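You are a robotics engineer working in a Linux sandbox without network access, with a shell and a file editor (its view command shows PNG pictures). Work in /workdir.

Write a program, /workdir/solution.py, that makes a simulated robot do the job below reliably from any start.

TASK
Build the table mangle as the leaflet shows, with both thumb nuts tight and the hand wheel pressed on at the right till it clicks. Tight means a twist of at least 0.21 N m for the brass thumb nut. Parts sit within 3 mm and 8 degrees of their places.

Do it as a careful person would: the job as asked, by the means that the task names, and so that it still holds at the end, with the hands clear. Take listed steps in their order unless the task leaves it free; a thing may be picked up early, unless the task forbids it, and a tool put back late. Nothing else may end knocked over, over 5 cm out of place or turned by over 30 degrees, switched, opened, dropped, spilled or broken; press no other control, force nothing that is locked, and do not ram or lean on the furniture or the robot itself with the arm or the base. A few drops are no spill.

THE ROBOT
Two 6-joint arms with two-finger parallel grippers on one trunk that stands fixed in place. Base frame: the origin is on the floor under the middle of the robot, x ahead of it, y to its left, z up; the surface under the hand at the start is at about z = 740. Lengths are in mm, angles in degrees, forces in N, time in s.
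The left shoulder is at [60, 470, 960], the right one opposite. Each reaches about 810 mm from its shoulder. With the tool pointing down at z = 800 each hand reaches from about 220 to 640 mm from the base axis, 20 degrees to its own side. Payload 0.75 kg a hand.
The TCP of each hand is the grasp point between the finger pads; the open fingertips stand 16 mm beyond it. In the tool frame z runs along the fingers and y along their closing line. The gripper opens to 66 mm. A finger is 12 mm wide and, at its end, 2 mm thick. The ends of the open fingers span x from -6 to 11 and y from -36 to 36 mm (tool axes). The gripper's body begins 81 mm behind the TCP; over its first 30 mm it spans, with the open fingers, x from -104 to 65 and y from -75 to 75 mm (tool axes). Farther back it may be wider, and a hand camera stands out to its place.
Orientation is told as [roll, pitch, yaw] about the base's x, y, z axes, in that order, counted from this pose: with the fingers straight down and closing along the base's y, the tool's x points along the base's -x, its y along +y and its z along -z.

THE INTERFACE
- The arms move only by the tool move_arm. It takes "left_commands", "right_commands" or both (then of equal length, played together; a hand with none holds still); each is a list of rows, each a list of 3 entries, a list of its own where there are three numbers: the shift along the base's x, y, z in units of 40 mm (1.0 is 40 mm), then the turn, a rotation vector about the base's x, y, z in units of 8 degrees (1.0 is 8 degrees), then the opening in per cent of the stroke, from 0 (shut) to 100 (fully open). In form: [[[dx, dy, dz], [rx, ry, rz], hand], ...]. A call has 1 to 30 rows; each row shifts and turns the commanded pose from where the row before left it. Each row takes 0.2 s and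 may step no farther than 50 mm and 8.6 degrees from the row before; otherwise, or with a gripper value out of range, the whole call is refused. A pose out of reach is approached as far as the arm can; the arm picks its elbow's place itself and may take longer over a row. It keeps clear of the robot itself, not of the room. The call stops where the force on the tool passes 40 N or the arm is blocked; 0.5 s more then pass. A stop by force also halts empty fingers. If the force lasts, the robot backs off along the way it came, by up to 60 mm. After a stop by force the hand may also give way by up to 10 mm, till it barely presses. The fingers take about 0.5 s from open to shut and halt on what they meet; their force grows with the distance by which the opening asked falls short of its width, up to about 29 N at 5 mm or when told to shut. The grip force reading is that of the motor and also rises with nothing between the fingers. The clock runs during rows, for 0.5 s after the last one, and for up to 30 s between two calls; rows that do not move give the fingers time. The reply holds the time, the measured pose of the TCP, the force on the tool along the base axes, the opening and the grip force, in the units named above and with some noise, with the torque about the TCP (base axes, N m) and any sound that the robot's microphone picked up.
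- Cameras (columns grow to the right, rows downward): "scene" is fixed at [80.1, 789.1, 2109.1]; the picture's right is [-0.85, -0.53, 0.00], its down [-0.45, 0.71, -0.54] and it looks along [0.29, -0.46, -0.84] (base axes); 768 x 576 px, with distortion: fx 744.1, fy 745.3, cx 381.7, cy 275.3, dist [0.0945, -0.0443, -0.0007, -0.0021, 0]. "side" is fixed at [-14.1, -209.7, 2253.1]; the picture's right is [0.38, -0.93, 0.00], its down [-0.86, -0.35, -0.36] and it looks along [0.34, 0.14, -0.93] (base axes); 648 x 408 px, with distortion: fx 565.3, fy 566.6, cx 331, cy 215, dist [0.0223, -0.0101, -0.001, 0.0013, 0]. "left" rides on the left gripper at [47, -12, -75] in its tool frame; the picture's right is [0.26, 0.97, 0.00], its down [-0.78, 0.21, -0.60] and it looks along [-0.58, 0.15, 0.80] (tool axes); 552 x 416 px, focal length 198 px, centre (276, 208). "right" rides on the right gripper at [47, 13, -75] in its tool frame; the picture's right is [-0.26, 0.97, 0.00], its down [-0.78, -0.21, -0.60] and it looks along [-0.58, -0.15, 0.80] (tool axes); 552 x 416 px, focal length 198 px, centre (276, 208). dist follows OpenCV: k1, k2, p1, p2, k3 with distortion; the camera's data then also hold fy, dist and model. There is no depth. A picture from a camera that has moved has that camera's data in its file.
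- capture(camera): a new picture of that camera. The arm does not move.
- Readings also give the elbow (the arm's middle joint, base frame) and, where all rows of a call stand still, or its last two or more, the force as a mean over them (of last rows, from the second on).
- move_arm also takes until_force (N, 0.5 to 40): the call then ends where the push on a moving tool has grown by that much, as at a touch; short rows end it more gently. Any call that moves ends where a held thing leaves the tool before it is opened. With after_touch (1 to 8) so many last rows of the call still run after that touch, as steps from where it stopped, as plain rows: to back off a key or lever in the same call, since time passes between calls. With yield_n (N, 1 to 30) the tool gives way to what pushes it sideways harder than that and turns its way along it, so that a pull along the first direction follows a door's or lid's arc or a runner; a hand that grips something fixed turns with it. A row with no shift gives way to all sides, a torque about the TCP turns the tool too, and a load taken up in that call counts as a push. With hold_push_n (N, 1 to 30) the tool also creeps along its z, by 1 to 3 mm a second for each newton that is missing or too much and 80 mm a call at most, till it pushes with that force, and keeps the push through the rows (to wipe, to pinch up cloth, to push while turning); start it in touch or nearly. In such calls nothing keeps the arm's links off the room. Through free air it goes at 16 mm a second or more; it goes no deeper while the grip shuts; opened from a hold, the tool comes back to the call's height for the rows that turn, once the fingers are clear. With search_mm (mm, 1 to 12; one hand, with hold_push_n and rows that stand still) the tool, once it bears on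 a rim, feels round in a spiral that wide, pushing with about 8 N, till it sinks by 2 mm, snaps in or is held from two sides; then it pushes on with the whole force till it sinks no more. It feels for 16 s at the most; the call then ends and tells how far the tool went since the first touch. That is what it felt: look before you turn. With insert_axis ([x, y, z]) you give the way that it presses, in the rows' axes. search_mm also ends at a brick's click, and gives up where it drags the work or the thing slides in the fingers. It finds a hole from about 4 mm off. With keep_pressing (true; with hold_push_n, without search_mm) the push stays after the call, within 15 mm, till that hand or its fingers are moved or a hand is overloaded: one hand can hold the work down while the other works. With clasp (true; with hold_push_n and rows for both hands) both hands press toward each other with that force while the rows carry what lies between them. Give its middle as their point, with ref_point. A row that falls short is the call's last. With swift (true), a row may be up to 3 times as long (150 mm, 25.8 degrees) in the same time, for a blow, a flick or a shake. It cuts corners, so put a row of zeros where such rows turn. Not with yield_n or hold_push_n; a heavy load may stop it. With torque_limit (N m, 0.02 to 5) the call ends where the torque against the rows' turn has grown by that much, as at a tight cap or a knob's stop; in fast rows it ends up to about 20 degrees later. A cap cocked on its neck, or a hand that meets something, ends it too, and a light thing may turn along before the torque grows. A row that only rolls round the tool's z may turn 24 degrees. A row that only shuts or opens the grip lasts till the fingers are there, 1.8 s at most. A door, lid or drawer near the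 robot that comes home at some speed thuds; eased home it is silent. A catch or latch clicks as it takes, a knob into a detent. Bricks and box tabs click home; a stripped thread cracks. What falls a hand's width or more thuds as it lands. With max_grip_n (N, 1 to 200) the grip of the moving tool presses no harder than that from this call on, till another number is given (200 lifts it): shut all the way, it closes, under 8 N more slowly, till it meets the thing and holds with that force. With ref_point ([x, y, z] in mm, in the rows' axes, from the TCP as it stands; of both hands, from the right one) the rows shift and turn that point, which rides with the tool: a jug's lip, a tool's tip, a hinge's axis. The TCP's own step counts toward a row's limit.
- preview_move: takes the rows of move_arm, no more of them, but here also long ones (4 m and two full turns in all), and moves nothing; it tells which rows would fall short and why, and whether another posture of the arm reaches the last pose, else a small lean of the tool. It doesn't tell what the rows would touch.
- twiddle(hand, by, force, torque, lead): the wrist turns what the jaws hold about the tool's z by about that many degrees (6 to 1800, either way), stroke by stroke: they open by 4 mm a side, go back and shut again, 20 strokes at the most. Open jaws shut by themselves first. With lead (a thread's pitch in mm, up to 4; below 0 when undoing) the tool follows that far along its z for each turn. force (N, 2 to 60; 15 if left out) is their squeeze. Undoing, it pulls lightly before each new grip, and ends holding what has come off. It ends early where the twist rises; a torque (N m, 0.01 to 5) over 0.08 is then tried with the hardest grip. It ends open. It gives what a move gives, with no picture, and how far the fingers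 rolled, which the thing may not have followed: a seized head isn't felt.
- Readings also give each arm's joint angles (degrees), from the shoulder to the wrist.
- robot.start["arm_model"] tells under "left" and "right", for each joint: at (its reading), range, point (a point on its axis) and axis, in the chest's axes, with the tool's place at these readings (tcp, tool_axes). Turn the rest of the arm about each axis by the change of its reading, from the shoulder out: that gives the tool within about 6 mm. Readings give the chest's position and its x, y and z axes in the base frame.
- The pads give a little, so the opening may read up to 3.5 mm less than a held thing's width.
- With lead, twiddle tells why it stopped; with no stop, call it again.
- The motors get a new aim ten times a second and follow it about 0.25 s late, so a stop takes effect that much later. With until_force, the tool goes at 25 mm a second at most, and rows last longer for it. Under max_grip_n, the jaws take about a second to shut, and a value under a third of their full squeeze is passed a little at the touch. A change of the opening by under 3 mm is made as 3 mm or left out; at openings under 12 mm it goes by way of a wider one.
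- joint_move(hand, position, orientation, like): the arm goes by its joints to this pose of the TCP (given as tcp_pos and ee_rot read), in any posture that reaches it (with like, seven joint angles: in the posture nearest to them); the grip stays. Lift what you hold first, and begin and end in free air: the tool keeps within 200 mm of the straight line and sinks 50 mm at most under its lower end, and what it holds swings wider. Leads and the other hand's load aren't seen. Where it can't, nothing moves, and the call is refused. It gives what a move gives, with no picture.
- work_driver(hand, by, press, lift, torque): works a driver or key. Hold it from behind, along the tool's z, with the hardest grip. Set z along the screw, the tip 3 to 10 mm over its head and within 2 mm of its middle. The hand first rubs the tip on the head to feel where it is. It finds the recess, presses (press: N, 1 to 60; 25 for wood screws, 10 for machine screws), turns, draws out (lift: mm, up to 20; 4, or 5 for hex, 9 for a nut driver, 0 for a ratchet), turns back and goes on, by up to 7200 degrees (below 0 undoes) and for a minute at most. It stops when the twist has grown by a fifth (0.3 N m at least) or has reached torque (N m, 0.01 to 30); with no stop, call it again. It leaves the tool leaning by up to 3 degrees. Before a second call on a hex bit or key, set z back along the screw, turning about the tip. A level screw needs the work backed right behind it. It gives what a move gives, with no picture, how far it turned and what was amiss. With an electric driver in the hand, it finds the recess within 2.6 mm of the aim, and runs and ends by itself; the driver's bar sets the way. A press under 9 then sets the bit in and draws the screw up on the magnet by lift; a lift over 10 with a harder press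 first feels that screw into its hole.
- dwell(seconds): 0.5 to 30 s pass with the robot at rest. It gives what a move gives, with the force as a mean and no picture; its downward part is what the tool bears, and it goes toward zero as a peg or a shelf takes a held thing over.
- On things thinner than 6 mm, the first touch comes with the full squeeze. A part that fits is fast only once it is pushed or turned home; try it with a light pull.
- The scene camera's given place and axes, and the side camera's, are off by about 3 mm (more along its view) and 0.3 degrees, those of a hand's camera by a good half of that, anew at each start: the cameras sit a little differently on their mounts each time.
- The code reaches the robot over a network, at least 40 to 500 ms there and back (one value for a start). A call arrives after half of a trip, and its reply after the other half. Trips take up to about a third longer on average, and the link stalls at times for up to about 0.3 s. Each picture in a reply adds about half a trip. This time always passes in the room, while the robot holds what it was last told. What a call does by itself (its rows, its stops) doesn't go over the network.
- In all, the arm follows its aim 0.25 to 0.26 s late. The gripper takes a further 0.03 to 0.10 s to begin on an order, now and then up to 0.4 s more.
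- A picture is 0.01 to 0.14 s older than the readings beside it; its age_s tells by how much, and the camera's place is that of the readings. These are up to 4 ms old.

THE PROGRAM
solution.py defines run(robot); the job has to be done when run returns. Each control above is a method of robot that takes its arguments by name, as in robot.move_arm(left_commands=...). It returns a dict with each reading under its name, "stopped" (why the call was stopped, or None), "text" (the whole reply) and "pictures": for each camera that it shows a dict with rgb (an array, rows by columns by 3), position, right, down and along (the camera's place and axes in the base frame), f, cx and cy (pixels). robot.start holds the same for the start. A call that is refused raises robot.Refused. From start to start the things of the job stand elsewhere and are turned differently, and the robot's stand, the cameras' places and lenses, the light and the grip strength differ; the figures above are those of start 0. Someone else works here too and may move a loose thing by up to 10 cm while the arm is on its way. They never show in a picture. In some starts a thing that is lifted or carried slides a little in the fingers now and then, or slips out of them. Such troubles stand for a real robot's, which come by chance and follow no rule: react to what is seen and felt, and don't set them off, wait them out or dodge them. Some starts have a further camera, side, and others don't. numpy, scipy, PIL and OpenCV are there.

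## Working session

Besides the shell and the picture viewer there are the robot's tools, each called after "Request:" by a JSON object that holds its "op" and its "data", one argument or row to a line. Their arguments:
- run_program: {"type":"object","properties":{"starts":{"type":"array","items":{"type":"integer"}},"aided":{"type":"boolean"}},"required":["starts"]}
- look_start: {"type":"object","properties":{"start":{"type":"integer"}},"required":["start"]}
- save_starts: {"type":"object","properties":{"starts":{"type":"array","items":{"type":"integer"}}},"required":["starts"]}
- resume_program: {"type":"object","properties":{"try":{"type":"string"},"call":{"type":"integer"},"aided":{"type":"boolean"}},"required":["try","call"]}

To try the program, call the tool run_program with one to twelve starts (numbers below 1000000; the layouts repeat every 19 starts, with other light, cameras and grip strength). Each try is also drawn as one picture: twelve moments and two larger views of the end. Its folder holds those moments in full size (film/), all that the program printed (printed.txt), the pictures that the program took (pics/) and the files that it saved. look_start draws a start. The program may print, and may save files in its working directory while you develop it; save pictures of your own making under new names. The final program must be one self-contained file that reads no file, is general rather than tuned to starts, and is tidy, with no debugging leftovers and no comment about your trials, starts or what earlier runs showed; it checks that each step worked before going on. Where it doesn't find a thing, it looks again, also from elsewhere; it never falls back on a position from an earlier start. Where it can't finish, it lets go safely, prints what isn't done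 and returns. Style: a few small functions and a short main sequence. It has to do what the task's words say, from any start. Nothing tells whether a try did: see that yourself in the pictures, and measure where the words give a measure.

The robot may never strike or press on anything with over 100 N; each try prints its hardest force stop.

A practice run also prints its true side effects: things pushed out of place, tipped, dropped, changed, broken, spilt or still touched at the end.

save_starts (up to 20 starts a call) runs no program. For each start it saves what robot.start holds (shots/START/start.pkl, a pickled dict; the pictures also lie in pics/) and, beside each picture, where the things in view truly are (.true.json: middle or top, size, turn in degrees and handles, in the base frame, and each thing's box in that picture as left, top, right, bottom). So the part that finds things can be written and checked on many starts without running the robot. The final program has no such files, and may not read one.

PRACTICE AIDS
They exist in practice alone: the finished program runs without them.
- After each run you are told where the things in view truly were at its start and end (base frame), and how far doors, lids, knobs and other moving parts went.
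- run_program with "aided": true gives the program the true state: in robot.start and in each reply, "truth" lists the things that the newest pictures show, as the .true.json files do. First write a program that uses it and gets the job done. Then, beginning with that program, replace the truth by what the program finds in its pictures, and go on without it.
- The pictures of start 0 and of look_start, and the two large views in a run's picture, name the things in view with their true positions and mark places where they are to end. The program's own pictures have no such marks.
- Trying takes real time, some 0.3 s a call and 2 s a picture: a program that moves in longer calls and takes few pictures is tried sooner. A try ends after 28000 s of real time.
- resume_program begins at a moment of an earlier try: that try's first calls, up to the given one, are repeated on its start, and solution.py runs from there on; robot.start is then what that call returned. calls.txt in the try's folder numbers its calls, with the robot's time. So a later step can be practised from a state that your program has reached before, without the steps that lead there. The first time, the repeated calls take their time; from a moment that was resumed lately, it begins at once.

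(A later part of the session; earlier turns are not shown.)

```bash
cd /workdir; cat src/l_fasten.py src/l_rest.py src/m_job.py; cat w/P.py w/ed.py w/S.py w/sum.py w/st.sh w/out.sh w/rp.py w/pl.py
```

```text
# ---------------------------------------------------------------- screwing

PITCH, THREAD_LENGTH, STROKE_STEP, NUT_WIDTH = 1.0, 6.0, 4, 27
TIGHT = 0.27  # N m; the task's twist, with a margin for the reading


def longest_run(flags, most):
    """Indices of the longest run of true flags; of its middle, if it is longer than most."""
    runs = [list(run) for flag, run in itertools.groupby(range(len(flags)), flags.__getitem__) if flag]
    run = max(runs, key=len, default=[])
    return run[max(0, (len(run) - most) // 2):][:most]


def plan_stroke(cell, nut, seat):
    """The arm, its bend and the tool poses of the longest clockwise stroke about the stud."""
    strokes, around = [], seat @ turn(Z, -np.arange(0, 480, STROKE_STEP)) @ shift(z=13)
    nut.pose = seat
    for arm, bend, roll, tilt in itertools.product(cell.arms.values(), (1, -1), (0, 180), range(0, 90, 4)):
        tools = around @ turn(Y, 180 - tilt) @ turn(Z, roll) @ shift(-PAD, 0, -10)
        q, clear = arm.joints(tools, bend), arm.joints(shift(z=THREAD_LENGTH) @ tools @ shift(z=-BACK_OFF), bend)
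        good = ((leeway(q) > 2) & (leeway(clear) > 0) & (q[:, 2] > 27) & (q[:, 1] < 65)
                & (abs(np.gradient(q, axis=0)).max(1) < 15) & (abs(clear - q).max(1) < 45))
        if good.any():
            good[good] = cell.room(arm, q[good], NUT_WIDTH + WIDE, 4, with_other=False) > 2
            run = longest_run(good, 30)
            strokes.append((len(run) - tilt / 30, arm, bend, tools[run]))
    merit, *stroke = max(strokes, key=lambda stroke: stroke[0], default=[0])
    if merit < 6:
        raise Trouble(f'no arm can turn the {nut.name}')
    return stroke


def twist(arm, seat):
    """The torque on the hand about the stud, the friction of the joints included."""
    return arm.torque[2] + np.cross((arm.tool() - seat)[:3, 3], arm.force)[2] / 1000


def bears_twist(cell, arm, seat, path, friction):
    """Twists the nut ever harder; returns whether it comes to resist with the torque asked."""
    arm.set_fingers(0)
    for q in path[2:14:2]:
        arm.drive([q])
        cell.note('twist', round(twist(arm, seat) - friction, 2), round(friction, 2), arm.torque[2], arm.force, arm.width)
        if twist(arm, seat) - friction > TIGHT:
            return True
    return False


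def screw_down(cell, nut, seat):
    """Turns the nut stroke by stroke till it is tight."""
    arm, bend, tools = plan_stroke(cell, nut, seat)
    cell.note('stroke', arm.hand, bend, len(tools), np.degrees(np.arccos(-tools[0, 2, 2])))
    cell.park(cell.other(arm))
    arm.set_fingers(NUT_WIDTH + WIDE, max_grip_n=nut.squeeze)

    def stroke():
        return shift(z=max(THREAD_LENGTH - PITCH * nut.turns_done, 0)) @ tools

    cell.travel(arm, arm.joints(stroke()[0] @ shift(z=-BACK_OFF), bend))
    arm.glide(stroke()[0])
    resists, tight, frictions = False, False, [0.1]
    while not tight and nut.turns_done < 10:
        path = arm.joints(stroke())
        miss = arm.settle(stroke()[0], np.array([3, 3, 3.5, 4, 4, 4]), 3)
        try:
            if resists:
                resists, tight = False, bears_twist(cell, arm, seat, path, np.median(frictions))
            else:
                arm.drive(path[1:], fingers=0, torque_limit=TIGHT)
                resists = twist(arm, seat) > np.median(frictions) + TIGHT / 2
                frictions += [] if resists else [twist(arm, seat)]
        except Stopped:
            resists = True
        reached = norm(path - arm.q, axis=1).argmin()
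        nut.turns_done += reached * STROKE_STEP / 360
        cell.note('turn', round(nut.turns_done, 2), reached, miss[:3], round(twist(arm, seat), 2), arm.torque[2], arm.force, arm.width)
        arm.drive(path[reached::-1], fingers=NUT_WIDTH + WIDE)
    arm.glide(stroke()[0] @ shift(z=-BACK_OFF))
    if not (tight and is_seated(cell, arm, nut, seat)):
        raise Trouble(f'the {nut.name} did not come tight')
# ---------------------------------------------------------------- bringing the rollers within reach


def set_aside(cell, part, keep_free):
    """Lays the part down near where it lies, clear of the bodies."""
    steps = grid(240, 20)
    places = pose_of(steps) @ part.pose
    order = np.argsort(norm(steps, axis=1))
    places = places[order[is_vacant(cell, part, places[order], keep_free)]][:12]
    if not len(places):
        raise Trouble(f'there is no room to set the {part.name} aside')
    lay(cell, part, fetch(cell, part, lifts(places, part.turns[:1])))


def slide_rest(cell, riders, step):
    """Slides the rest over the table by the step, holding the nearest roller down in it."""
    handle = min(riders[1:], key=lambda roller: roller.middle()[0])
    ways = [(0, [pose_of(step) @ handle.pose @ T, handle.pose @ T]) for T in handle.turns]
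    moves = Moves('slide', cell, handle, handle.all_grips(), ways, WIDE)
    found = cheapest(np.zeros(2 * len(handle.grips)), [(moves, moves.hold, moves.hold)], 20)[1]
    if not found:
        raise Trouble('no arm can slide the roller rest')
    arm = found[0].arm
    cell.note('move', found[0])
    cell.park(cell.other(arm))
    grasp(cell, handle, found[0])
    arm.load, start = None, arm.tool()
    try:
        arm.glide(pose_of(step) @ start, 4, push=np.array([0, 0, -8]))
        cell.note('slid', step_between(start, arm.tool()), step, arm.force)
    finally:
        for body in riders:
            body.pose = shift(*step_between(start, arm.tool())[:2]) @ body.pose
        arm.drive([arm.q], fingers=handle.held_width + WIDE)
        arm.glide(arm.tool() @ shift(z=-BACK_OFF))


def bring_near(cell, roller):
    """Gets the rest to where an arm can lift the roller off it, as near to its first place as may be."""
    riders = [cell.rest] + [part for part in cell.things() if part.shape in ROLLERS and not cell.holder(part)
                            and norm(part.middle() - cell.rest.middle()) < 70]
    steps = grid(150, 5)
    reach = np.min([norm((roller.middle() - shoulder(hand))[:2] + steps[:, :2], axis=1) for hand in SIDE], axis=0)
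    astray, still = norm((cell.rest.pose - cell.rest_home)[:3, 3] + steps[:, :3], axis=1), ~steps.any(1)
    costs = np.where(reach < roller.lifting_reach + 5 * still, astray - 36 * still, np.inf)
    if roller not in riders or still[costs.argmin()]:
        return

    def brushes(thing, steps):
        return np.min([gaps(body.shape, pose_of(steps * share) @ body.pose, [thing], 8)
                       for body in riders for share in (0.25, 0.5, 0.75, 1)], axis=0) < 7

    loose = [part for part in cell.things(*riders) if part in cell.parts and not part.seated]
    for thing in cell.things(*riders):
        costs[brushes(thing, steps)] += 15 if thing in loose else np.inf
    if costs.min() == np.inf:
        raise Trouble('there is no room to slide the roller rest')
    step = steps[costs.argmin()]
    cell.note('rest step', step, [part.name for part in loose if brushes(part, step[None])])
    for part in loose:
        if brushes(part, step[None]):
            set_aside(cell, part, [Body(body.shape, pose_of(step) @ body.pose) for body in riders])
    slide_rest(cell, riders, step)
# ---------------------------------------------------------------- the job

Step = collections.namedtuple('Step', 'name side ways seat')


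def steps():
    """The leaflet's steps, with ways and seats in the frame's axes."""
    sides, wheel = (-1, 1), shift(0, -123.5, 69.4) @ turn(X, 90)
    return [Step('drip pan', 0, pan_ways(), shift(z=12)),
            *[Step('bearing', s, slide_ways(s, 49.5, (0, 25, 50)), shift(0, 95 * s, 49.5)) for s in sides],
            Step('grey roller', 0, roller_ways(69.5, 86), shift(z=69.5)),
            Step('cream roller', 0, roller_ways(109.7, 182), shift(z=109.7)),
            *[Step('pressure block', s, slide_ways(s, 122, (0, 20)), shift(0, 95 * s, 122)) for s in sides],
            *[Step('buffer', s, buffer_ways(shift(0, 95 * s, 122)), shift(0, 95 * s, 141.5)) for s in sides],
            Step('top bar', 0, bar_ways(), shift(z=166.3)),
            *[Step('thumb nut', s, nut_ways(s), shift(-19.5 * s, 95 * s, 181.3)) for s in sides],
            Step('feed board', 0, board_ways(), shift(-52, 0, 68)),
            Step('hand wheel', 0, wheel_ways(wheel), wheel)]


def pick_part(cell, step):
    """The loose part for the step; of two, the one that lies more to the step's side."""
    loose = [part for part in cell.parts if part.name == step.name and not part.seated]
    return max(loose, key=lambda part: -np.inf if part.pose is None else step.side * part.pose[1, 3])


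def carry_out(cell, step):
    part, seat = pick_part(cell, step), cell.frame.pose @ step.seat
    mount(cell, part, [(cost, cell.frame.pose @ np.array(way)) for cost, way in step.ways], seat)
    if part.shape is NUT:
        screw_down(cell, part, seat @ shift(z=-THREAD_LENGTH))


def clear_hands(cell):
    """Lays down what a hand still holds and takes both arms away from the table."""
    for arm in cell.arms.values():
        try:
            if arm.load:
                lay(cell, arm.load, fetch(cell, arm.load, lifts(free_places(cell, arm.load), arm.load.turns)))
            cell.park(arm)
        except Trouble as trouble:
            print(trouble)


def run(robot):
    cell, to_do = Cell(robot), steps()
    try:
        cell.find_frame()
        find_parts(cell)
        while to_do:
            carry_out(cell, to_do[0])
            to_do.pop(0)
    except Trouble as trouble:
        print(f'{trouble}; not done:', ', '.join(step.name for step in to_do))
    clear_hands(cell)
"dev helpers on top of the production modules"
import glob,pickle,json,time,sys,os,types
for f in sorted(glob.glob('/workdir/src/[a-z]_*.py')): exec(compile(open(f).read(),f,'exec'))
np.set_printoptions(precision=2,suppress=True,linewidth=200)
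def load(p): return pickle.load(open(p,'rb'))
CAL2={'left':np.array([.44,.11,-.03,.39,-1.43,1.1,-.4,-.68,2.12,0,0,0]),'right':np.array([.13,.46,-.39,-1.88,1.25,3.38,-.1,.83,-2.99,-.1,.19,.16])}
def mkview(pic,r,h,err=None):
    arm=Arm(types.SimpleNamespace(start={**r,'pictures':{h:pic}}),h)
    if err is not None: arm.errors=err
    return View(arm,pic)
def old(k,run='005'):
    o=load(f'/workdir/runs/{run}_start2/{k}.pkl'); return mkview(o['pic'],o['r'],o['hand'],CAL2[o['hand']])
def draw(view,bodies,others=(),size=420,pad=14,roi=None,gamma=.75,text='',dots=True):
    U=[outline(view,b,[o for o in others if o is not b],0)[1] for b in bodies]; A=np.vstack(U)
    if roi is None and len(A)==0: roi=(0,0,552,416)
    if roi is None:
        c=(A.min(0)+A.max(0))/2; w=(A.max(0)-A.min(0)).max()/2+pad; roi=(*np.maximum(c-w,0).astype(int),*(c+w).astype(int))
    x0,y0,x1,y1=roi; im=(255*(np.float32(view.rgb[y0:y1,x0:x1,::-1])/255)**gamma).astype(np.uint8); s=size/max(im.shape[:2])
    im=cv2.resize(im,None,fx=s,fy=s,interpolation=cv2.INTER_CUBIC)
    for u in A if dots else []: cv2.circle(im,tuple(int(v) for v in np.round(((u-[x0,y0]+.5)*s-.5)*16)),int(min(18,6+3*s)),(255,0,255),-1,cv2.LINE_AA,4)
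    im=cv2.rotate(im,cv2.ROTATE_180); cv2.putText(im,text,(4,14),0,.5,(0,255,255),1); return im
def tile(ims,out='/workdir/w/c.png',cols=4):
    H=max(i.shape[0] for i in ims); W=max(i.shape[1] for i in ims)
    ims=[cv2.copyMakeBorder(i,0,H-i.shape[0],0,W-i.shape[1],0) for i in ims]
    while len(ims)%cols: ims.append(ims[0]*0)
    cv2.imwrite(out,np.vstack([np.hstack(ims[i:i+cols]) for i in range(0,len(ims),cols)]))
def xyz(T): return np.r_[T[:3,3],Rotation.from_matrix(T[:3,:3]).as_euler('xyz',degrees=True)]
SH={'drip pan':PAN,'wooden bearing':BEARING,'pressure block':BLOCK,'rubber buffer':BUFFER,'grey roller':GREY_ROLLER,'cream roller':CREAM_ROLLER,'top bar':BAR,'feed board':BOARD,'brass thumb nut':NUT,'hand wheel':WHEEL}
def true_body(t):
    "lying parts only"
    S=SH[t['name']]; yaw=t['yaw']+90
    if 'roller' in t['name']: yaw=(t['yaw']+90)%180-90
    return Body(S,shift(*t['centre'])@turn(Z,yaw)@shift(*-S.middle))
def sub(p,a,b):
    p='/workdir/src/'+p; s=open(p).read(); assert s.count(a)==1,(p,a,s.count(a)); open(p,'w').write(s.replace(a,b))
def between(p,a,b,new):
    p='/workdir/src/'+p; s=open(p).read(); i=s.index(a); j=s.index(b,i+1) if b else len(s); open(p,'w').write(s[:i]+new+s[j:])
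"load dev build offline; usage: exec, then c,k=restore(path)"
import sys,os,types
os.system('cd /workdir && python w/build.py dev >/dev/null && cp solution.py /tmp/devsol.py')
exec(compile(open('/tmp/devsol.py').read(),'/tmp/devsol.py','exec'))
ROBOT=types.SimpleNamespace(n=0,t=0)
def step_of(c,k):
    s=steps()[k]; return pick_part(c,s),[(cost,c.frame.pose@np.array(w)) for cost,w in s.ways],c.frame.pose@s.seat
"short summary of runs: sum.py 045"
import sys,glob,re
for d in sorted(glob.glob(f'/workdir/runs/{sys.argv[1]}*')):
    try: L=[l.rstrip() for l in open(d+'/printed.txt') if l.strip()]
    except FileNotFoundError: continue
    s=int(d.split('start')[-1]); out=[]; cur=None; low={}
    for l in L:
        m=re.match(r'\[(\d+) \d+s\] (.*)',l)
        if not m:
            if not l.startswith(' '): out.append('\n   !'+l[:110]+'\n  ')
            continue
        n,t=int(m[1]),m[2]
        if t.startswith('====='): out.append(f'| {t.split()[1]}@{n}')
        elif re.match('(take|lay|pass|slide):',t): out.append(t[0].upper())
        elif t.startswith('put:'): w=t.split(); out.append(f'{w[0][-1]}{w[3]}{w[4][-1]}')
        elif t.startswith('poke'): out[-1]+='*'
        elif t.startswith(('FAILED','ALL DONE')): out.append(t)
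        elif t.startswith('EVENT') and 'torque grew' not in t: out.append(f'<{n} '+t[6:].replace('None','').replace('; the commanded pose is now the measured one','').strip()[:70]+'>')
        elif t.startswith('twist'): low['tw']=t.split()[1]
        elif t.startswith('press'): low['push']=t.split()[1]
        elif t.startswith('seat'): out.append('s'+re.search(r' 0\.(\d\d) ',t)[1]+''.join(f' {k}={v}' for k,v in low.items())); low={}
    print(d.split('/')[-1],f'L{s%19}',' '.join(out).rstrip())
#!/bin/bash
# st.sh run step exclude width
awk "/===== $2 /{f=1} /== SNAP/{if(f)exit} f" /workdir/runs/$1/printed.txt | grep -vE "${3:-zzzz}" | sed -E 's/ sd \[.*//; s/\[ +/[/g; s/ +/ /g; s/ [0-9]+s\]//; s/^\[//' | cut -c1-${4:-130}
#!/bin/bash
# usage: out.sh [run] [exclude regex]
cd /workdir; r=${1:-$(ls runs | tail -1)}; r=$(ls -d runs/$r* | head -1); grep -v '^$' $r/printed.txt | grep -Ev "${2:-search|\] frame  |\] settle|\] glide}" | sed -e 's/ sd \[.*//' -e 's/^\[\([0-9]*\) [0-9]*s\]/\1/' -e 's/  */ /g' | cut -c1-${3:-150}
"replay a run with its own solution.py; usage: rp.py run [patchfile]"
import sys,os,pickle,cv2,types
run_dir='/workdir/runs/'+sys.argv[1]; os.makedirs('/tmp/rp',exist_ok=True); os.chdir('/tmp/rp')
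exec(compile(open(run_dir+'/solution.py').read(),'solution.py','exec'))
_f=open('/workdir/w/fake.py').read(); load=lambda p:pickle.load(open(p,'rb')); exec(_f[_f.index('class Replay'):])
if len(sys.argv)>2: exec(open('/workdir/'+sys.argv[2]).read())
run(Replay(run_dir+'/log.pkl'))
exec(open('/workdir/w/P.py').read())
L=load('/workdir/w/layouts.pkl'); t=time.time(); PARTS=make_parts(); print('make',time.time()-t,[(p.name,len(p.grips)) for p in PARTS[:10]])
def setup(s):
    st=load(f'/workdir/shots/{s}/start.pkl'); c=Cell(types.SimpleNamespace(start=st))
    c.frame.pose=c.table.pose=shift(*{5:(640,100),15:(640,100),1:(590,150)}.get(s,(590,100)),740)
    for a in c.arms.values(): a.q=PARKED.copy()
    c.parts=PARTS
    for p in PARTS: p.pose=None; p.seated=False
    for t in L[s]:
        b=true_body(t); p=[p for p in PARTS if p.shape is b.shape and p.pose is None][0]; p.pose=b.pose
        if b.shape is CREAM_ROLLER: c.rest.pose=b.pose@shift(42.2,0,-28)
    c.unseen=[Body(LEAFLET_ZONE,c.frame.pose)]; return c
def all_steps(c):
    F=c.frame.pose; return [(s.name,[(k,F@np.array(w)) for k,w in s.ways],F@s.seat) for s in steps()]
def desc(o,seat=None):
    T=o.way[-1]@o.grip; q=o.arm.joints(o.way@o.grip,o.bend)
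    return f"{o.kind}:{o.arm.hand[0]} c{o.cost:.1f} w{o.width:.0f} t{np.degrees(np.arccos(-T[2,2])):.0f} az{np.degrees(np.arctan2(T[1,2],T[0,2])):.0f}{'v^'[int(T[2,0]>0)]} L{leeway(q).min():.0f}"+(f' s{o.way[-1][2,3]-seat[2,3]:.0f}' if o.kind=='put' and seat is not None else '')+(' >'+desc(o.taker) if o.taker else '')
if __name__=='__main__':
  only=os.environ.get('ONLY')
  for s in map(int,sys.argv[1:]):
    c=setup(s); print('== layout',s)
    for name,ways,seat in all_steps(c):
        t=time.time(); ps=[p for p in c.parts if p.name==name and not p.seated]; p=min(ps,key=lambda p:p.pose[1,3])
        if not only or name.split()[-1] in only.split(','):
            try: txt=' | '.join(desc(m,seat) for m in route(c,p,ways))
            except Trouble as e: txt='--------'
            print(f'{name:15s}{time.time()-t:4.1f}s',txt,flush=True)
        p.pose=seat; p.seated=True
```

```bash
cd /workdir; python w/sum.py 047 | cut -c1-420 | uniq | head -90
```

```text
047_start39 L1 | 0@76 T P lt27^ s72 | 1@138 T lt54^ s77 | 2@189 T lt57v s66 | 3@245 T lt37^ s85 | 4@280 T lt37^ s82 | 5@322 T lt54v s69 | 6@361 T lt24^ s74 | 7@404 T lt42^ s76 | 8@442 T lt29^ s75 | 9@481 T lt25^ s75 | 10@518 T rt55v*** s71 s67 tw=0.29 | 11@678 T L T 
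   !the thumb nut was not where it had been
   T lt31^*** s76 s64 tw=0.36 | 12@880 T P rt85v*** s76 | 13@1003 T rt74v <1077 snap> s45 push=30.0 ALL DONE 
   !cpu 391 calls 1087
047_start40 L2 | 0@85 
   !no way to bring the drip pan to its place
   
   !no way to bring the drip pan to its place
   
   !no way to bring the drip pan to its place
   
   !no way to bring the drip pan to its place
   T P lt26^ s61 s61 | 1@180 T lt48v****** 
   !the bearing has shifted in the fingers
   L T lt53^ s75 | 2@364 T lt47^ s69 | 3@414 T lt56v s76 | 4@451 T lt40^ s78 | 5@500 T L T lt54^ s77 | 6@560 T lt24^ s71 | 7@603 T rt53^ s70 | 8@642 T lt29^ s80 | 9@687 T lt48v s72 | 10@736 T rt55v s67 s73 tw=0.36 | 11@855 T L T lt31^ s74 s61 tw=0.33 | 12@990 T P rt88^*** s80 | 13@1120 T rt74v <1201 snap> s62 push=30.0 ALL DONE 
   !cpu 629 calls 1211
047_start41 L3 | 0@87 T P 
   !the drip pan was not where it had been
   P lt17^ s68 | 1@160 T lt53^ s62 | 2@212 T lt53^ s75 | 3@266 T lt52^ s83 | 4@306 T lt34^ s63 | 5@352 T lt48v s65 | 6@383 T lt24^ s70 | 7@423 T rt57v s56 | 8@474 T lt30^* s75 | 9@530 T lt42v* s62 | 10@594 T L T rt51^ s68 s60 tw=0.36 | 11@735 T L T lt34^* s49 s63 tw=0.3 | 12@886 T P rt90^***** 
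   !the feed board has shifted in the fingers
   P lt85^ s85 | 13@1122 T rt74v <1191 snap> s63 push=30.0 ALL DONE 
   !cpu 421 calls 1201
047_start42 L4 | 0@94 T P lt17^ s51 | 1@154 T lt48v**** <243 stopped in row 9 (left hand): the force on the tool passed its limit a> 
   !the left arm was stopped in row 9 (left hand): the force on the tool passed its limit at 40 N (the readings ar
   lt74v <247 stopped (left hand): the force on the tool passed its limit at 40 N (t> 
   !the left arm was stopped (left hand): the force on the tool passed its limit at 40 N (the readings are from af
   lt74v <250 stopped in row 4 (left hand): the force on the tool passed its limit a> 
   !the left arm was stopped in row 4 (left hand): the force on the tool passed its limit at 40 N (the readings ar
   
   !the bearing slipped out of the fingers
   <253 stopped in row 3 (left hand): the force on the tool passed its limit a> 
   !the left arm was stopped in row 3 (left hand): the force on the tool passed its limit at 46 N (the readings ar
   <255 stopped in row 3 (left hand): the force on the tool passed its limit a> 
   !the left arm was stopped in row 3 (left hand): the force on the tool passed its limit at 56 N (the readings ar
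   <257 stopped in row 3 (left hand): the force on the tool passed its limit a> 
   !the left arm was stopped in row 3 (left hand): the force on the tool passed its limit at 49 N (the readings ar
   <259 stopped in row 3 (left hand): the force on the tool passed its limit a> 
   !the left arm was stopped in row 3 (left hand): the force on the tool passed its limit at 56 N (the readings ar
   <261 stopped in row 3 (left hand): the force on the tool passed its limit a> 
   !the left arm was stopped in row 3 (left hand): the force on the tool passed its limit at 62 N (the readings ar
   FAILED the bearing is not in its place 
   !cpu 148 calls 261
047_start43 L5 | 0@96 
   !no way to bring the drip pan to its place
   
   !no way to bring the drip pan to its place
   
   !no way to bring the drip pan to its place
   
   !no way to bring the drip pan to its place
   
   !no way to bring the drip pan to its place
   
   !no way to bring the drip pan to its place
   
   !no way to bring the drip pan to its place
   T 
   !the drip pan was not where it had been
   FAILED the drip pan is not in its place 
   !cpu 409 calls 164
047_start44 L6 | 0@89 
   !no way to bring the drip pan to its place
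   T P lt30^ s71 | 1@162 T 
   !the bearing was not where it had been
   T lt48v******** 
   !the bearing does not go in
   lt56v******** 
   !the bearing does not go in
   lt55v******** 
   !the bearing does not go in
   lt54v******** 
   !the bearing does not go in
   lt54v******** 
   !the bearing does not go in
   lt54v*** 
   !the bearing has shifted in the fingers
   L T lt53^ s56 | 2@1036 T lt54^ s83 | 3@1088 T lt24^ S T lt65^ s79 | 4@1166 S T lt40^ s86 | 5@1227 T L T lt60^ s54 | 6@1296 T lt24^ s73 | 7@1334 T rt54v*** 
   !the right arm cannot go that way
   
   !no way to bring the buffer to its place
   
   !no way to bring the buffer to its place
   
   !no way to bring the buffer to its place
   
   !no way to bring the buffer to its place
   
   !no way to bring the buffer to its place
   
   !no way to bring the buffer to its place
```

```bash
cd /workdir; cat w/F.py; df -h /workdir | tail -1; du -sh runs
```

```text
"offline access to recorded fits"
exec(open('/workdir/w/S.py').read()); load=lambda p:pickle.load(open(p,'rb'))
PARTS=make_parts()
class Run:
    def __init__(s,run):
        s.name=run; s.calls=[e for e in load(f'/workdir/runs/{run}/log.pkl') if 'refused' not in e[2]]; s.fits=load(f'/workdir/runs/{run}/fits.pkl')
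    def view(s,f,first=True):
        v=View.__new__(View); v.__dict__.update(f['view']); v.rgb=np.float32(cv2.imdecode(s.calls[v.n][2]['pictures'][v.hand]['rgb'],1)); v.shares={}
        if first: v.pose=v.first_pose
        logs=np.log(cv2.GaussianBlur(v.rgb,(0,0),0.6)+6); v.tones=np.float32(np.dstack([logs[...,0]-logs[...,1],logs[...,2]-logs[...,1],logs[...,1]])-v.level)
        return v
    def screens(s,f):
        return ([] if f['kind']=='frame' else [Body(FRAME,f['frame'])])+[Body(p.shape,T) for i,(p,T) in enumerate(zip(PARTS,f['poses'])) if T is not None and i!=f['part']]
    def grasps(s):
        "lists: loose fits, then held fits / events"
        out=[]; loose=[]
        for f in s.fits:
            if f['kind']=='loose': loose=(loose+[f])[-2:]
            elif f['kind']=='width': out.append((loose,[]))
            elif out and f['kind'] in('held','poke','frame','misfit'): out[-1][1].append(f)
        return out
    def truth(s,f):
        L=[t for t in s.calls[f['view']['n']][2].get('truth') or [] if SH.get(t['name']) is PARTS[f['part']].shape]
        m=Body(PARTS[f['part']].shape,f['pose']).middle()
        return min(L,key=lambda t:norm(t['centre']-m),default=None)
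/dev/vda        252G  3.6G   78G   5% /
2.0G	runs
```

```bash
cd /workdir; w/st.sh 047_start40 1 'settle|glide' 120 | head -90
```

```text
180 ===== 1 bearing -1
180 take:l c1.5 w25 t48 az-21v L19 z-0
185 loose bearing left 0.77 136 [-0.8 -0.4 -0.4 0.1 -0.1 0.5]
187 loose bearing left 0.66 168 [-0.6 0.3 0.1 0.1 0. -0.3]
190 width 24.4 25.0 33.5 [0.1 -0.5 0.3 -0.5 0.1 -0. ]
192 held bearing left 0.67 120 [-1. 0.5 0.7 -0.8 -0.1 -0.4]
192 put:l c4.0 w25 t48 az-4v L3 z49
199 held bearing left 0.64 117 [-0.4 -0.3 -0.8 0.1 0.8 0.4]
199 frame left 0.79 237 [-0.3 0. -0.5 -0.1 0. 0. ]
201 held bearing left 0.62 116 [0.2 -0.1 0.3 -0.4 -0.2 0.4]
201 frame left 0.75 185 [-0. -0.1 -0.4 0. -0.1 -0. ]
205 approach [0.2 0.5 4. 0.3 0.1 0. ] [0. 0. 0.]
206 slide 126.1 120.8 [0.4 0.1 126.1 0. 0. 0.1] [-0.4 0.5 -1. ]
207 slide 126.5 118.3 [0.6 0.1 126.5 0. -0. 0.1] [-0.1 -0.8 0.1]
208 slide 124.9 115.8 [0.9 -0.8 124.9 -0.3 -0.2 0.1] [4.1 -6. 1.6]
209 slide 118.3 113.3 [0.7 0.4 118.3 -0.1 -0.1 0.3] [5.3 -6.6 0.7]
210 slide 112.3 110.8 [0. 0. 112.3 -0.4 -0.2 0.3] [1.8 -4.8 2.9]
211 slide 112.5 108.3 [0.1 0.1 112.5 -0.2 -0.2 0.1] [-3.4 3.5 5.4]
212 slide 112.0 105.8 [0.4 -0.3 112. -0.1 -0.6 -0. ] [-1.2 -2. 9.3]
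212 poke
215 held bearing left 0.54 101 [0.8 0.9 -0.6 -0.5 1.4 0.6]
215 frame left 0.78 173 [0.3 -0.1 0.3 -0. 0. -0. ]
219 approach [0.9 2.6 -1.7 0.1 0.1 0.1] [0. 0. 0.]
223 approach [-0.9 -0.1 -3. 0.2 0.1 -0. ] [-0.6 -1.8 1.2]
224 slide 114.0 112.6 [1.3 -0.2 114. -0.3 -0.4 0. ] [-0.7 2.4 1.4]
225 slide 111.4 110.1 [0.3 1.5 111.4 0.3 -0.1 0. ] [-0.5 0.6 4.2]
226 slide 111.5 107.6 [0.3 1.5 111.5 0.3 -0.1 0. ] [-7. 8.6 3.3]
227 slide 111.2 105.1 [0.5 1.3 111.2 -0.1 -0.3 0.4] [-6.9 5.3 6. ]
228 slide 111.0 102.6 [0.6 0.9 111. -0.1 -0.4 0.3] [-6.5 4.9 8.6]
228 poke
231 held bearing left 0.61 98 [-0.8 0. 0.8 0. -1.9 -0.8]
231 frame left 0.69 163 [0.1 -0.3 -0.2 0. -0. -0. ]
235 approach [-0. -0.6 2.5 -0.3 -0.2 0.3] [0. 0. 0.]
236 slide 119.0 119.3 [-0.6 -1.8 119. -0. -0.1 -0.3] [2.5 -0.6 1.8]
237 slide 114.1 116.8 [-0.2 -0.4 114.1 0.1 0.1 -0.2] [-2.7 4.5 0.9]
238 slide 114.0 113.6 [-0.3 0.1 114. 0.2 0.1 -0.2] [-4.1 6.3 0.8]
239 slide 113.9 111.1 [-0.2 -0.9 113.9 0. -0.3 -0.1] [-6.2 7.7 4.4]
240 slide 114.1 108.6 [-0.3 -1. 114.1 -0.1 -0.4 0.1] [-5. 4.3 5.7]
241 slide 113.8 106.1 [-0.1 -1.1 113.8 -0. -0.7 0.1] [-8.9 8.4 9.2]
241 poke
244 held bearing left 0.63 102 [-0.2 -0.3 -0.8 0. 0.3 -0. ]
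244 frame left 0.73 189 [-0. 0. -0.2 -0. 0. 0. ]
248 approach [1.9 0.2 5. -0.1 -0.3 0. ] [0. 0. 0.]
252 approach [-0.1 1.8 -3.7 0.3 0.2 0.1] [-1.3 -0.2 -3. ]
253 slide 117.9 116.1 [1.4 1.1 117.9 0.2 0.1 -0. ] [2.9 -2.5 0.1]
254 slide 117.9 113.6 [1.3 1.3 117.9 0.1 0.1 0.1] [6.2 -4.6 0.4]
255 slide 116.1 111.1 [2.5 0.4 116.1 -0.3 -0.5 -0. ] [7.7 -6.3 2.2]
256 slide 115.8 108.6 [2.8 0.4 115.8 -0.8 -0.6 0.3] [3.5 0.2 4.5]
257 slide 115.7 106.1 [3. 0.3 115.7 -0.5 -0.8 0.2] [1.1 0.9 7.1]
258 slide 112.8 103.6 [2.7 0.2 112.8 -0.6 -0.8 0.3] [4.3 -1.5 3.8]
259 slide 108.9 101.1 [2.7 0.1 108.9 -1.1 -0.4 0.4] [2.4 -1. 5.2]
260 slide 106.0 93.1 [3.1 -0.3 106. -1. -0.9 0.7] [-1.6 2.1 12.2]
261 slide 104.0 85.1 [3.7 -0.7 104. -1.3 -1.3 0.6] [-2.9 3.2 12.7]
262 slide 102.2 77.1 [4.1 -1.2 102.2 -1.2 -1.7 0.5] [-8.2 7.4 16.2]
262 poke
265 held bearing left 0.65 102 [-0.7 0.5 0.5 -0.8 -2.2 -0.1]
265 frame left 0.81 171 [0. 0.2 -0. -0.1 -0. -0.1]
269 approach [-1.1 0.6 -0.8 0.2 0. 0.2] [0. 0. 0.]
270 slide 114.2 116.0 [-0.8 -0.2 114.2 -0.2 0.3 -0. ] [1.4 -3.9 -0.3]
271 slide 111.5 113.5 [0.4 1.4 111.5 0. 0. 0.1] [5.9 -6.7 0.8]
272 slide 111.5 111.0 [0.6 1.3 111.5 -0.1 0. 0.3] [3. -4.3 0.1]
273 slide 111.1 108.5 [1.1 1.5 111.1 0.5 -0.5 -0. ] [-0.4 -2.5 8.9]
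274 slide 110.7 106.0 [1.1 1.4 110.7 0.4 -0.7 0.1] [-3.2 0.6 7.6]
275 slide 110.7 103.5 [1.1 1.4 110.7 0.2 -0.7 0.3] [-1.3 -1.5 9.6]
275 poke
278 held bearing left 0.73 117 [-0.2 0.1 0. -0.7 -1.3 -0.4]
278 frame left 0.82 208 [-0.2 -0.2 -0.1 -0. 0. 0. ]
282 approach [0.1 -1.3 4.4 -0.1 -0. -0.2] [0. 0. 0.]
283 slide 123.8 121.2 [0.2 -1.3 123.8 -0.1 -0. -0.2] [-1.4 1.9 -0.8]
284 slide 121.6 118.7 [-0. -1. 121.6 -0. 0. -0.2] [0.1 -0.1 -0.7]
285 slide 117.3 116.2 [0.1 -0.5 117.3 -0.1 -0.1 -0.1] [1.2 -0.8 -1.2]
286 slide 112.5 113.7 [-0.3 -1.2 112.5 0. -0.1 -0. ] [-7.1 8.1 1. ]
287 slide 112.4 111.2 [-0.5 -1.3 112.4 -0. 0. 0. ] [0.8 1.2 0.5]
288 slide 112.3 108.7 [-0.5 -1.3 112.3 -0. 0. 0. ] [-1.4 2.5 -1.2]
289 slide 111.9 106.2 [0.2 -2.3 111.9 -0.3 -0.1 -0.2] [0.7 -0.2 -1.1]
290 slide 111.3 103.7 [0.4 -2. 111.3 -0.6 -0.3 0. ] [0.4 0. 1. ]
291 slide 109.7 101.2 [0.2 -1.8 109.7 -0.2 -0.9 -0. ] [-8.5 6.3 9.1]
292 slide 104.8 93.2 [-0.5 -1.9 104.8 -0.7 -0.7 0.5] [-12.6 12. 11.8]
293 slide 103.6 85.2 [-0.3 -2.7 103.6 -1.6 -1.2 0.8] [-14.9 11.3 11.8]
294 slide 102.2 77.2 [0.5 -3. 102.2 -1.6 -1.6 0.7] [-14. 10.6 14.9]
294 poke
297 held bearing left 0.80 140 [-6.3 0.3 -2.8 -0.2 -15.2 0.8]
297 frame left 0.81 196 [0.2 0.1 0.1 -0.1 -0. -0.1]
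the bearing has shifted in the fingers
298 lay:l c0.6 w25 t30 az34v L34 z-0
304 held bearing left 0.78 137 [0.9 -0.2 0.6 -0.1 -0. 0.1]
306 lay [0.6 -0.8 -1.4 -0.1 -0.2 -0.3]
309 take:l c1.2 w25 t54 az40^ L25 z-0
316 loose bearing left 0.87 242 [-0.1 -1.3 0.3 0. -0.2 -0.5]
318 loose bearing left 0.83 233 [0.1 0.1 0.1 -0. -0.1 -0.1]
```

```bash
cd /workdir; w/st.sh 047_start44 1 'settle|glide|search' 120 | head -70
```

```text
162 ===== 1 bearing -1
162 take:l c1.2 w25 t54 az-20v L26 z-1
171 loose bearing left 0.28 44 [4.1 -14.5 3.7 0. 0. 4. ]
the bearing was not where it had been
216 take:l c1.9 w25 t48 az-22v L9 z-1
224 loose bearing left 0.80 142 [0.4 0.8 -0.1 0.1 -0.1 0.2]
226 loose bearing left 0.75 132 [-0.2 -0.2 0.2 -0. -0. -0.1]
228 width 24.4 25.0 33.0 [-0.2 0.3 0.7 -0.1 -0.1 0.3]
230 held bearing left 0.72 114 [0.3 0.1 0.2 0. 0. -0.1]
230 put:l c4.5 w25 t48 az-3v L1 z49
239 held bearing left 0.62 106 [-2.6 -1.3 -1.9 1.3 2.3 0.4]
239 frame left 0.49 112 [-0.5 0.9 0.2 -0.1 0. -0. ]
242 held bearing left 0.68 76 [4.6 0.3 -0.4 -0.2 4.6 -1. ]
242 frame left 0.83 171 [-0.8 -1.1 -0.7 -0. -0.4 -0. ]
246 approach [-0.6 -0.4 0.3 0. 0.2 -0.2] [0. 0. 0.]
247 slide 117.3 117.1 [-0.4 -0.3 117.3 -0.1 0.1 -0.1] [1.2 -2.1 -0.2]
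248 slide 113.2 114.6 [-0.6 -0.3 113.2 0. 0.2 -0.1] [-0.9 0.6 -0.7]
249 slide 114.6 112.1 [0.5 0.2 114.6 -0. -0.2 0.2] [-0.5 1.6 -0.8]
250 slide 113.4 109.6 [-0.2 -1.9 113.4 -0.1 -0.3 -0.2] [-0.2 -0.2 2. ]
251 slide 113.0 107.1 [-0.1 -1.8 113. 0.5 -0.8 -0.6] [-3.1 -0.6 9.6]
251 poke
254 held bearing left 0.69 118 [1. 0.7 0.5 -0.4 1.9 0.2]
254 frame left 0.71 111 [0.7 -0.3 -0.3 0.1 0.1 0. ]
258 approach [0.5 0.8 0.9 0.1 0.1 0.1] [0. 0. 0.]
259 slide 113.8 117.7 [-0. 0.6 113.8 0.5 0.4 0. ] [-2.3 3. -0.7]
260 slide 113.0 113.3 [-0.1 -0.6 113. 0. 0. -0. ] [2.8 -4.6 -1.4]
261 slide 111.5 110.8 [-0.6 -1. 111.5 -0.1 -0.3 -0.1] [0.5 -3.6 0.8]
262 slide 111.2 108.3 [-0.7 -1.1 111.2 0.2 -0.3 -0.2] [-7. 7.1 1.4]
263 slide 110.7 105.8 [-0.7 -0.8 110.7 0.5 -0.8 -0.3] [-4.1 1. 7.6]
264 slide 110.6 103.3 [-0.7 -1.1 110.6 0.4 -0.7 -0.4] [-10.2 7.6 5.2]
265 slide 110.6 100.8 [-0.5 -1. 110.6 0.4 -0.7 -0.3] [-9. 5.8 7.8]
266 slide 110.6 98.3 [-0.5 -1. 110.6 0.4 -0.9 -0.3] [-10.8 7. 8.2]
266 poke
269 held bearing left 0.69 126 [-0.8 -0.6 0.5 0.5 0.1 0.4]
269 frame left 0.76 105 [-0.2 0.1 0.3 -0. 0. -0.1]
273 approach [0.6 -1.4 5.1 -0.3 -0.3 -0. ] [0. 0. 0.]
277 approach [0.2 2.3 -3. 0.1 0. 0.2] [-0.4 1. -3. ]
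281 approach [-0.4 -0.5 -0.1 -0. -0.1 0. ] [-0.5 0.1 -1.8]
282 slide 121.1 118.5 [0.2 -0.5 121.1 0. -0.1 0. ] [-0.7 -1.2 -0.5]
283 slide 115.5 116.0 [-0.5 -0.7 115.5 0. -0.1 -0.3] [-2.1 -0.1 0.7]
284 slide 115.5 113.5 [-0.2 -0.3 115.5 -0.1 -0.1 0. ] [-6.4 8.9 1.7]
285 slide 113.6 111.0 [-1.5 -1.4 113.6 -0.1 -0. -0.1] [-6.8 6.1 3.6]
286 slide 113.3 108.5 [-1.4 -1.5 113.3 0.3 -0.3 -0.3] [-7.5 6.1 6.7]
287 slide 113.2 106.0 [-1.3 -1.6 113.2 0.4 -0.5 -0.4] [-8.5 6.8 7.4]
288 slide 113.3 103.5 [-1.4 -1.6 113.3 0.5 -0.7 -0.5] [-10.8 8.7 9.2]
288 poke
291 held bearing left 0.76 143 [-0.5 0.7 0.3 -0.4 -0. 0. ]
291 frame left 0.77 114 [0.4 0.1 -0.2 0. 0. 0.1]
295 approach [0.8 1.1 -2.8 0.3 0.2 -0.1] [0. 0. 0.]
296 slide 114.5 114.0 [0.6 0.6 114.5 -0. -0. -0.1] [-0.3 0.6 0.4]
297 slide 111.5 111.5 [0.3 -0.3 111.5 0.2 -0. -0.2] [-1.9 5.1 -0.4]
298 slide 111.0 109.0 [0.4 -0.2 111. 0.1 -0.1 -0.1] [-3.5 5.8 -0.9]
299 slide 107.1 106.5 [0.8 -0. 107.1 0.1 -0.2 0.2] [-2.6 1.7 0.5]
300 slide 106.5 98.5 [0.9 -0.3 106.5 -0.5 -0.7 0.5] [-3.2 3.4 5.3]
301 slide 105.1 90.5 [1.5 -0.8 105.1 -0.3 -1.2 0.5] [-9.3 7.9 9.6]
302 slide 104.8 82.5 [1.9 -1. 104.8 -0.6 -1.8 0.3] [-12.8 10.8 14.4]
302 poke
305 held bearing left 0.66 121 [0.5 -0.4 0. 0.4 -0.2 -0.1]
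305 frame left 0.78 112 [-0.5 -0.2 0.1 0.1 -0. -0. ]
309 approach [0.6 0.7 0.8 -0.1 0. 0.3] [0. 0. 0.]
310 slide 119.4 117.6 [0.6 0.5 119.4 0.3 -0.1 0. ] [1.5 -1.3 0.5]
311 slide 116.9 115.1 [0.3 -0.3 116.9 -0.3 -0.1 0. ] [-0.3 3.7 -1. ]
312 slide 113.9 112.6 [0. -0.1 113.9 -0. -0. -0.2] [-0.9 0.7 1.4]
313 slide 113.8 110.1 [1.1 -0.1 113.8 -0.4 -0.4 0.1] [-0.9 2.4 0.5]
314 slide 112.5 107.6 [2.1 1.1 112.5 -0.1 -0.5 -0.1] [-1.3 2. 4.7]
315 slide 111.4 105.1 [1.3 0.9 111.4 0.2 -0.4 -0.1] [-5.5 6.8 5.7]
316 slide 111.3 102.6 [1.4 0.9 111.3 0.3 -0.7 -0.2] [-5. 3.6 7.3]
317 slide 111.2 100.1 [1.4 1. 111.2 0.4 -0.9 -0.2] [-6.7 7.1 8.1]
317 poke
320 held bearing left 0.75 129 [-0.4 -0.1 -0.5 -0.3 -0.3 0.2]
```

```bash
cd /workdir; for k in 1 5 7 10 12; do echo "step $k"; for r in runs/046* runs/047*; do b=$(basename $r); echo -n "$b "; w/st.sh $b $k | grep -E 'put:|poke' | sed -E 's/^[0-9]+ //' | tr '\n' ' ' | sed 's/poke /*/g' | cut -c1-150; echo; done; done
```

```text
step 1
046_start38 put:l c1.9 w25 t48 az-1^ L4 z50 *

047_start39 put:l c1.5 w25 t54 az-1^ L12 z49 

047_start40 put:l c4.0 w25 t48 az-4v L3 z49 ******put:l c2.4 w25 t53 az-0^ L1 z49 

047_start41 put:l c2.2 w25 t53 az1^ L2 z50 

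047_start42 put:l c2.7 w25 t48 az-2v L3 z50 ****put:l c3.1 w25 t74 az-2v L1 z50 put:l c3.0 w25 t74 az-2v L1 z50 

047_start43 
047_start44 put:l c4.5 w25 t48 az-3v L1 z49 ********put:l c4.4 w25 t56 az-2v L1 z49 ********put:l c4.4 w25 t55 az-2v L1 z49 ********put:l c4.3 w25 t54 az-2v L1 z4

047_start46 put:l c2.7 w25 t55 az-1v L3 z50 

047_start47 put:l c2.1 w25 t53 az-1^ L2 z50 

047_start48 put:l c3.1 w25 t54 az-1v L1 z50 *

047_start50 put:l c3.4 w25 t59 az-1v L0 z50 

047_start52 put:l c2.9 w25 t55 az-1v L2 z50 

047_start53 
step 5
046_start38 put:r c4.0 w25 t54 az0v L6 z142 **

047_start39 put:l c3.7 w25 t54 az0v L19 z142 

047_start40 put:l c3.4 w25 t54 az-0^ L6 z142 

047_start41 put:l c4.0 w25 t48 az-0v L8 z142 

047_start42 
047_start43 
047_start44 put:l c3.4 w25 t60 az0^ L7 z142 

047_start46 put:l c3.3 w25 t48 az-0^ L5 z142 

047_start47 put:l c4.1 w25 t49 az-0v L6 z142 

047_start48 put:l c4.9 w25 t54 az-1v L0 z143 

047_start50 put:l c4.6 w25 t53 az-2v L2 z142 

047_start52 put:l c4.7 w25 t54 az0v L1 z142 *****

047_start53 
step 7
046_start38 put:l c2.1 w22 t53 az-0^ L8 z142 

047_start39 put:l c1.4 w22 t42 az-1^ L17 z141 

047_start40 put:r c2.0 w22 t53 az-0^ L5 z141 

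047_start41 put:r c2.8 w22 t57 az5v L9 z142 

047_start42 
047_start43 
047_start44 put:r c2.9 w22 t54 az4v L8 z141 ***

047_start46 put:r c2.9 w22 t56 az4v L10 z142 **put:r c1.9 w22 t54 az6^ L10 z142 

047_start47 put:r c2.6 w22 t57 az5v L10 z142 **

047_start48 put:r c3.1 w22 t53 az5v L7 z142 ********

047_start50 put:r c2.8 w22 t56 az3v L8 z142 

047_start52 put:r c3.1 w22 t57 az5v L9 z142 ***

047_start53 
step 10
046_start38 put:r c1.1 w27 t43 az30^ L7 z181 put:r c1.0 w27 t50 az60^ L17 z181 

047_start39 put:r c2.1 w27 t55 az40v L6 z181 ***

047_start40 put:r c1.7 w27 t55 az59v L18 z181 

047_start41 put:r c1.0 w27 t51 az60^ L14 z181 

047_start42 
047_start43 
047_start44 
047_start46 
047_start47 put:r c1.7 w27 t55 az59v L18 z182 

047_start48 
047_start50 put:r c1.0 w27 t48 az59^ L13 z182 ***

047_start52 put:r c1.7 w27 t55 az30v L18 z181 

047_start53 
step 12
046_start38 put:r c3.4 w12 t90 az48^ L4 z76 ***

047_start39 put:r c4.4 w12 t85 az48v L1 z69 ***

047_start40 put:r c4.0 w12 t88 az47^ L3 z72 ***

047_start41 put:r c3.8 w12 t90 az49^ L2 z76 *****put:l c2.7 w12 t85 az-11^ L17 z69 

047_start42 
047_start43 
047_start44 
047_start46 
047_start47 put:r c3.5 w12 t90 az47^ L3 z76 *

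047_start48 
047_start50 put:r c3.4 w12 t86 az40v L3 z69 **

047_start52 put:r c3.8 w12 t90 az49^ L2 z76 

047_start53 
```

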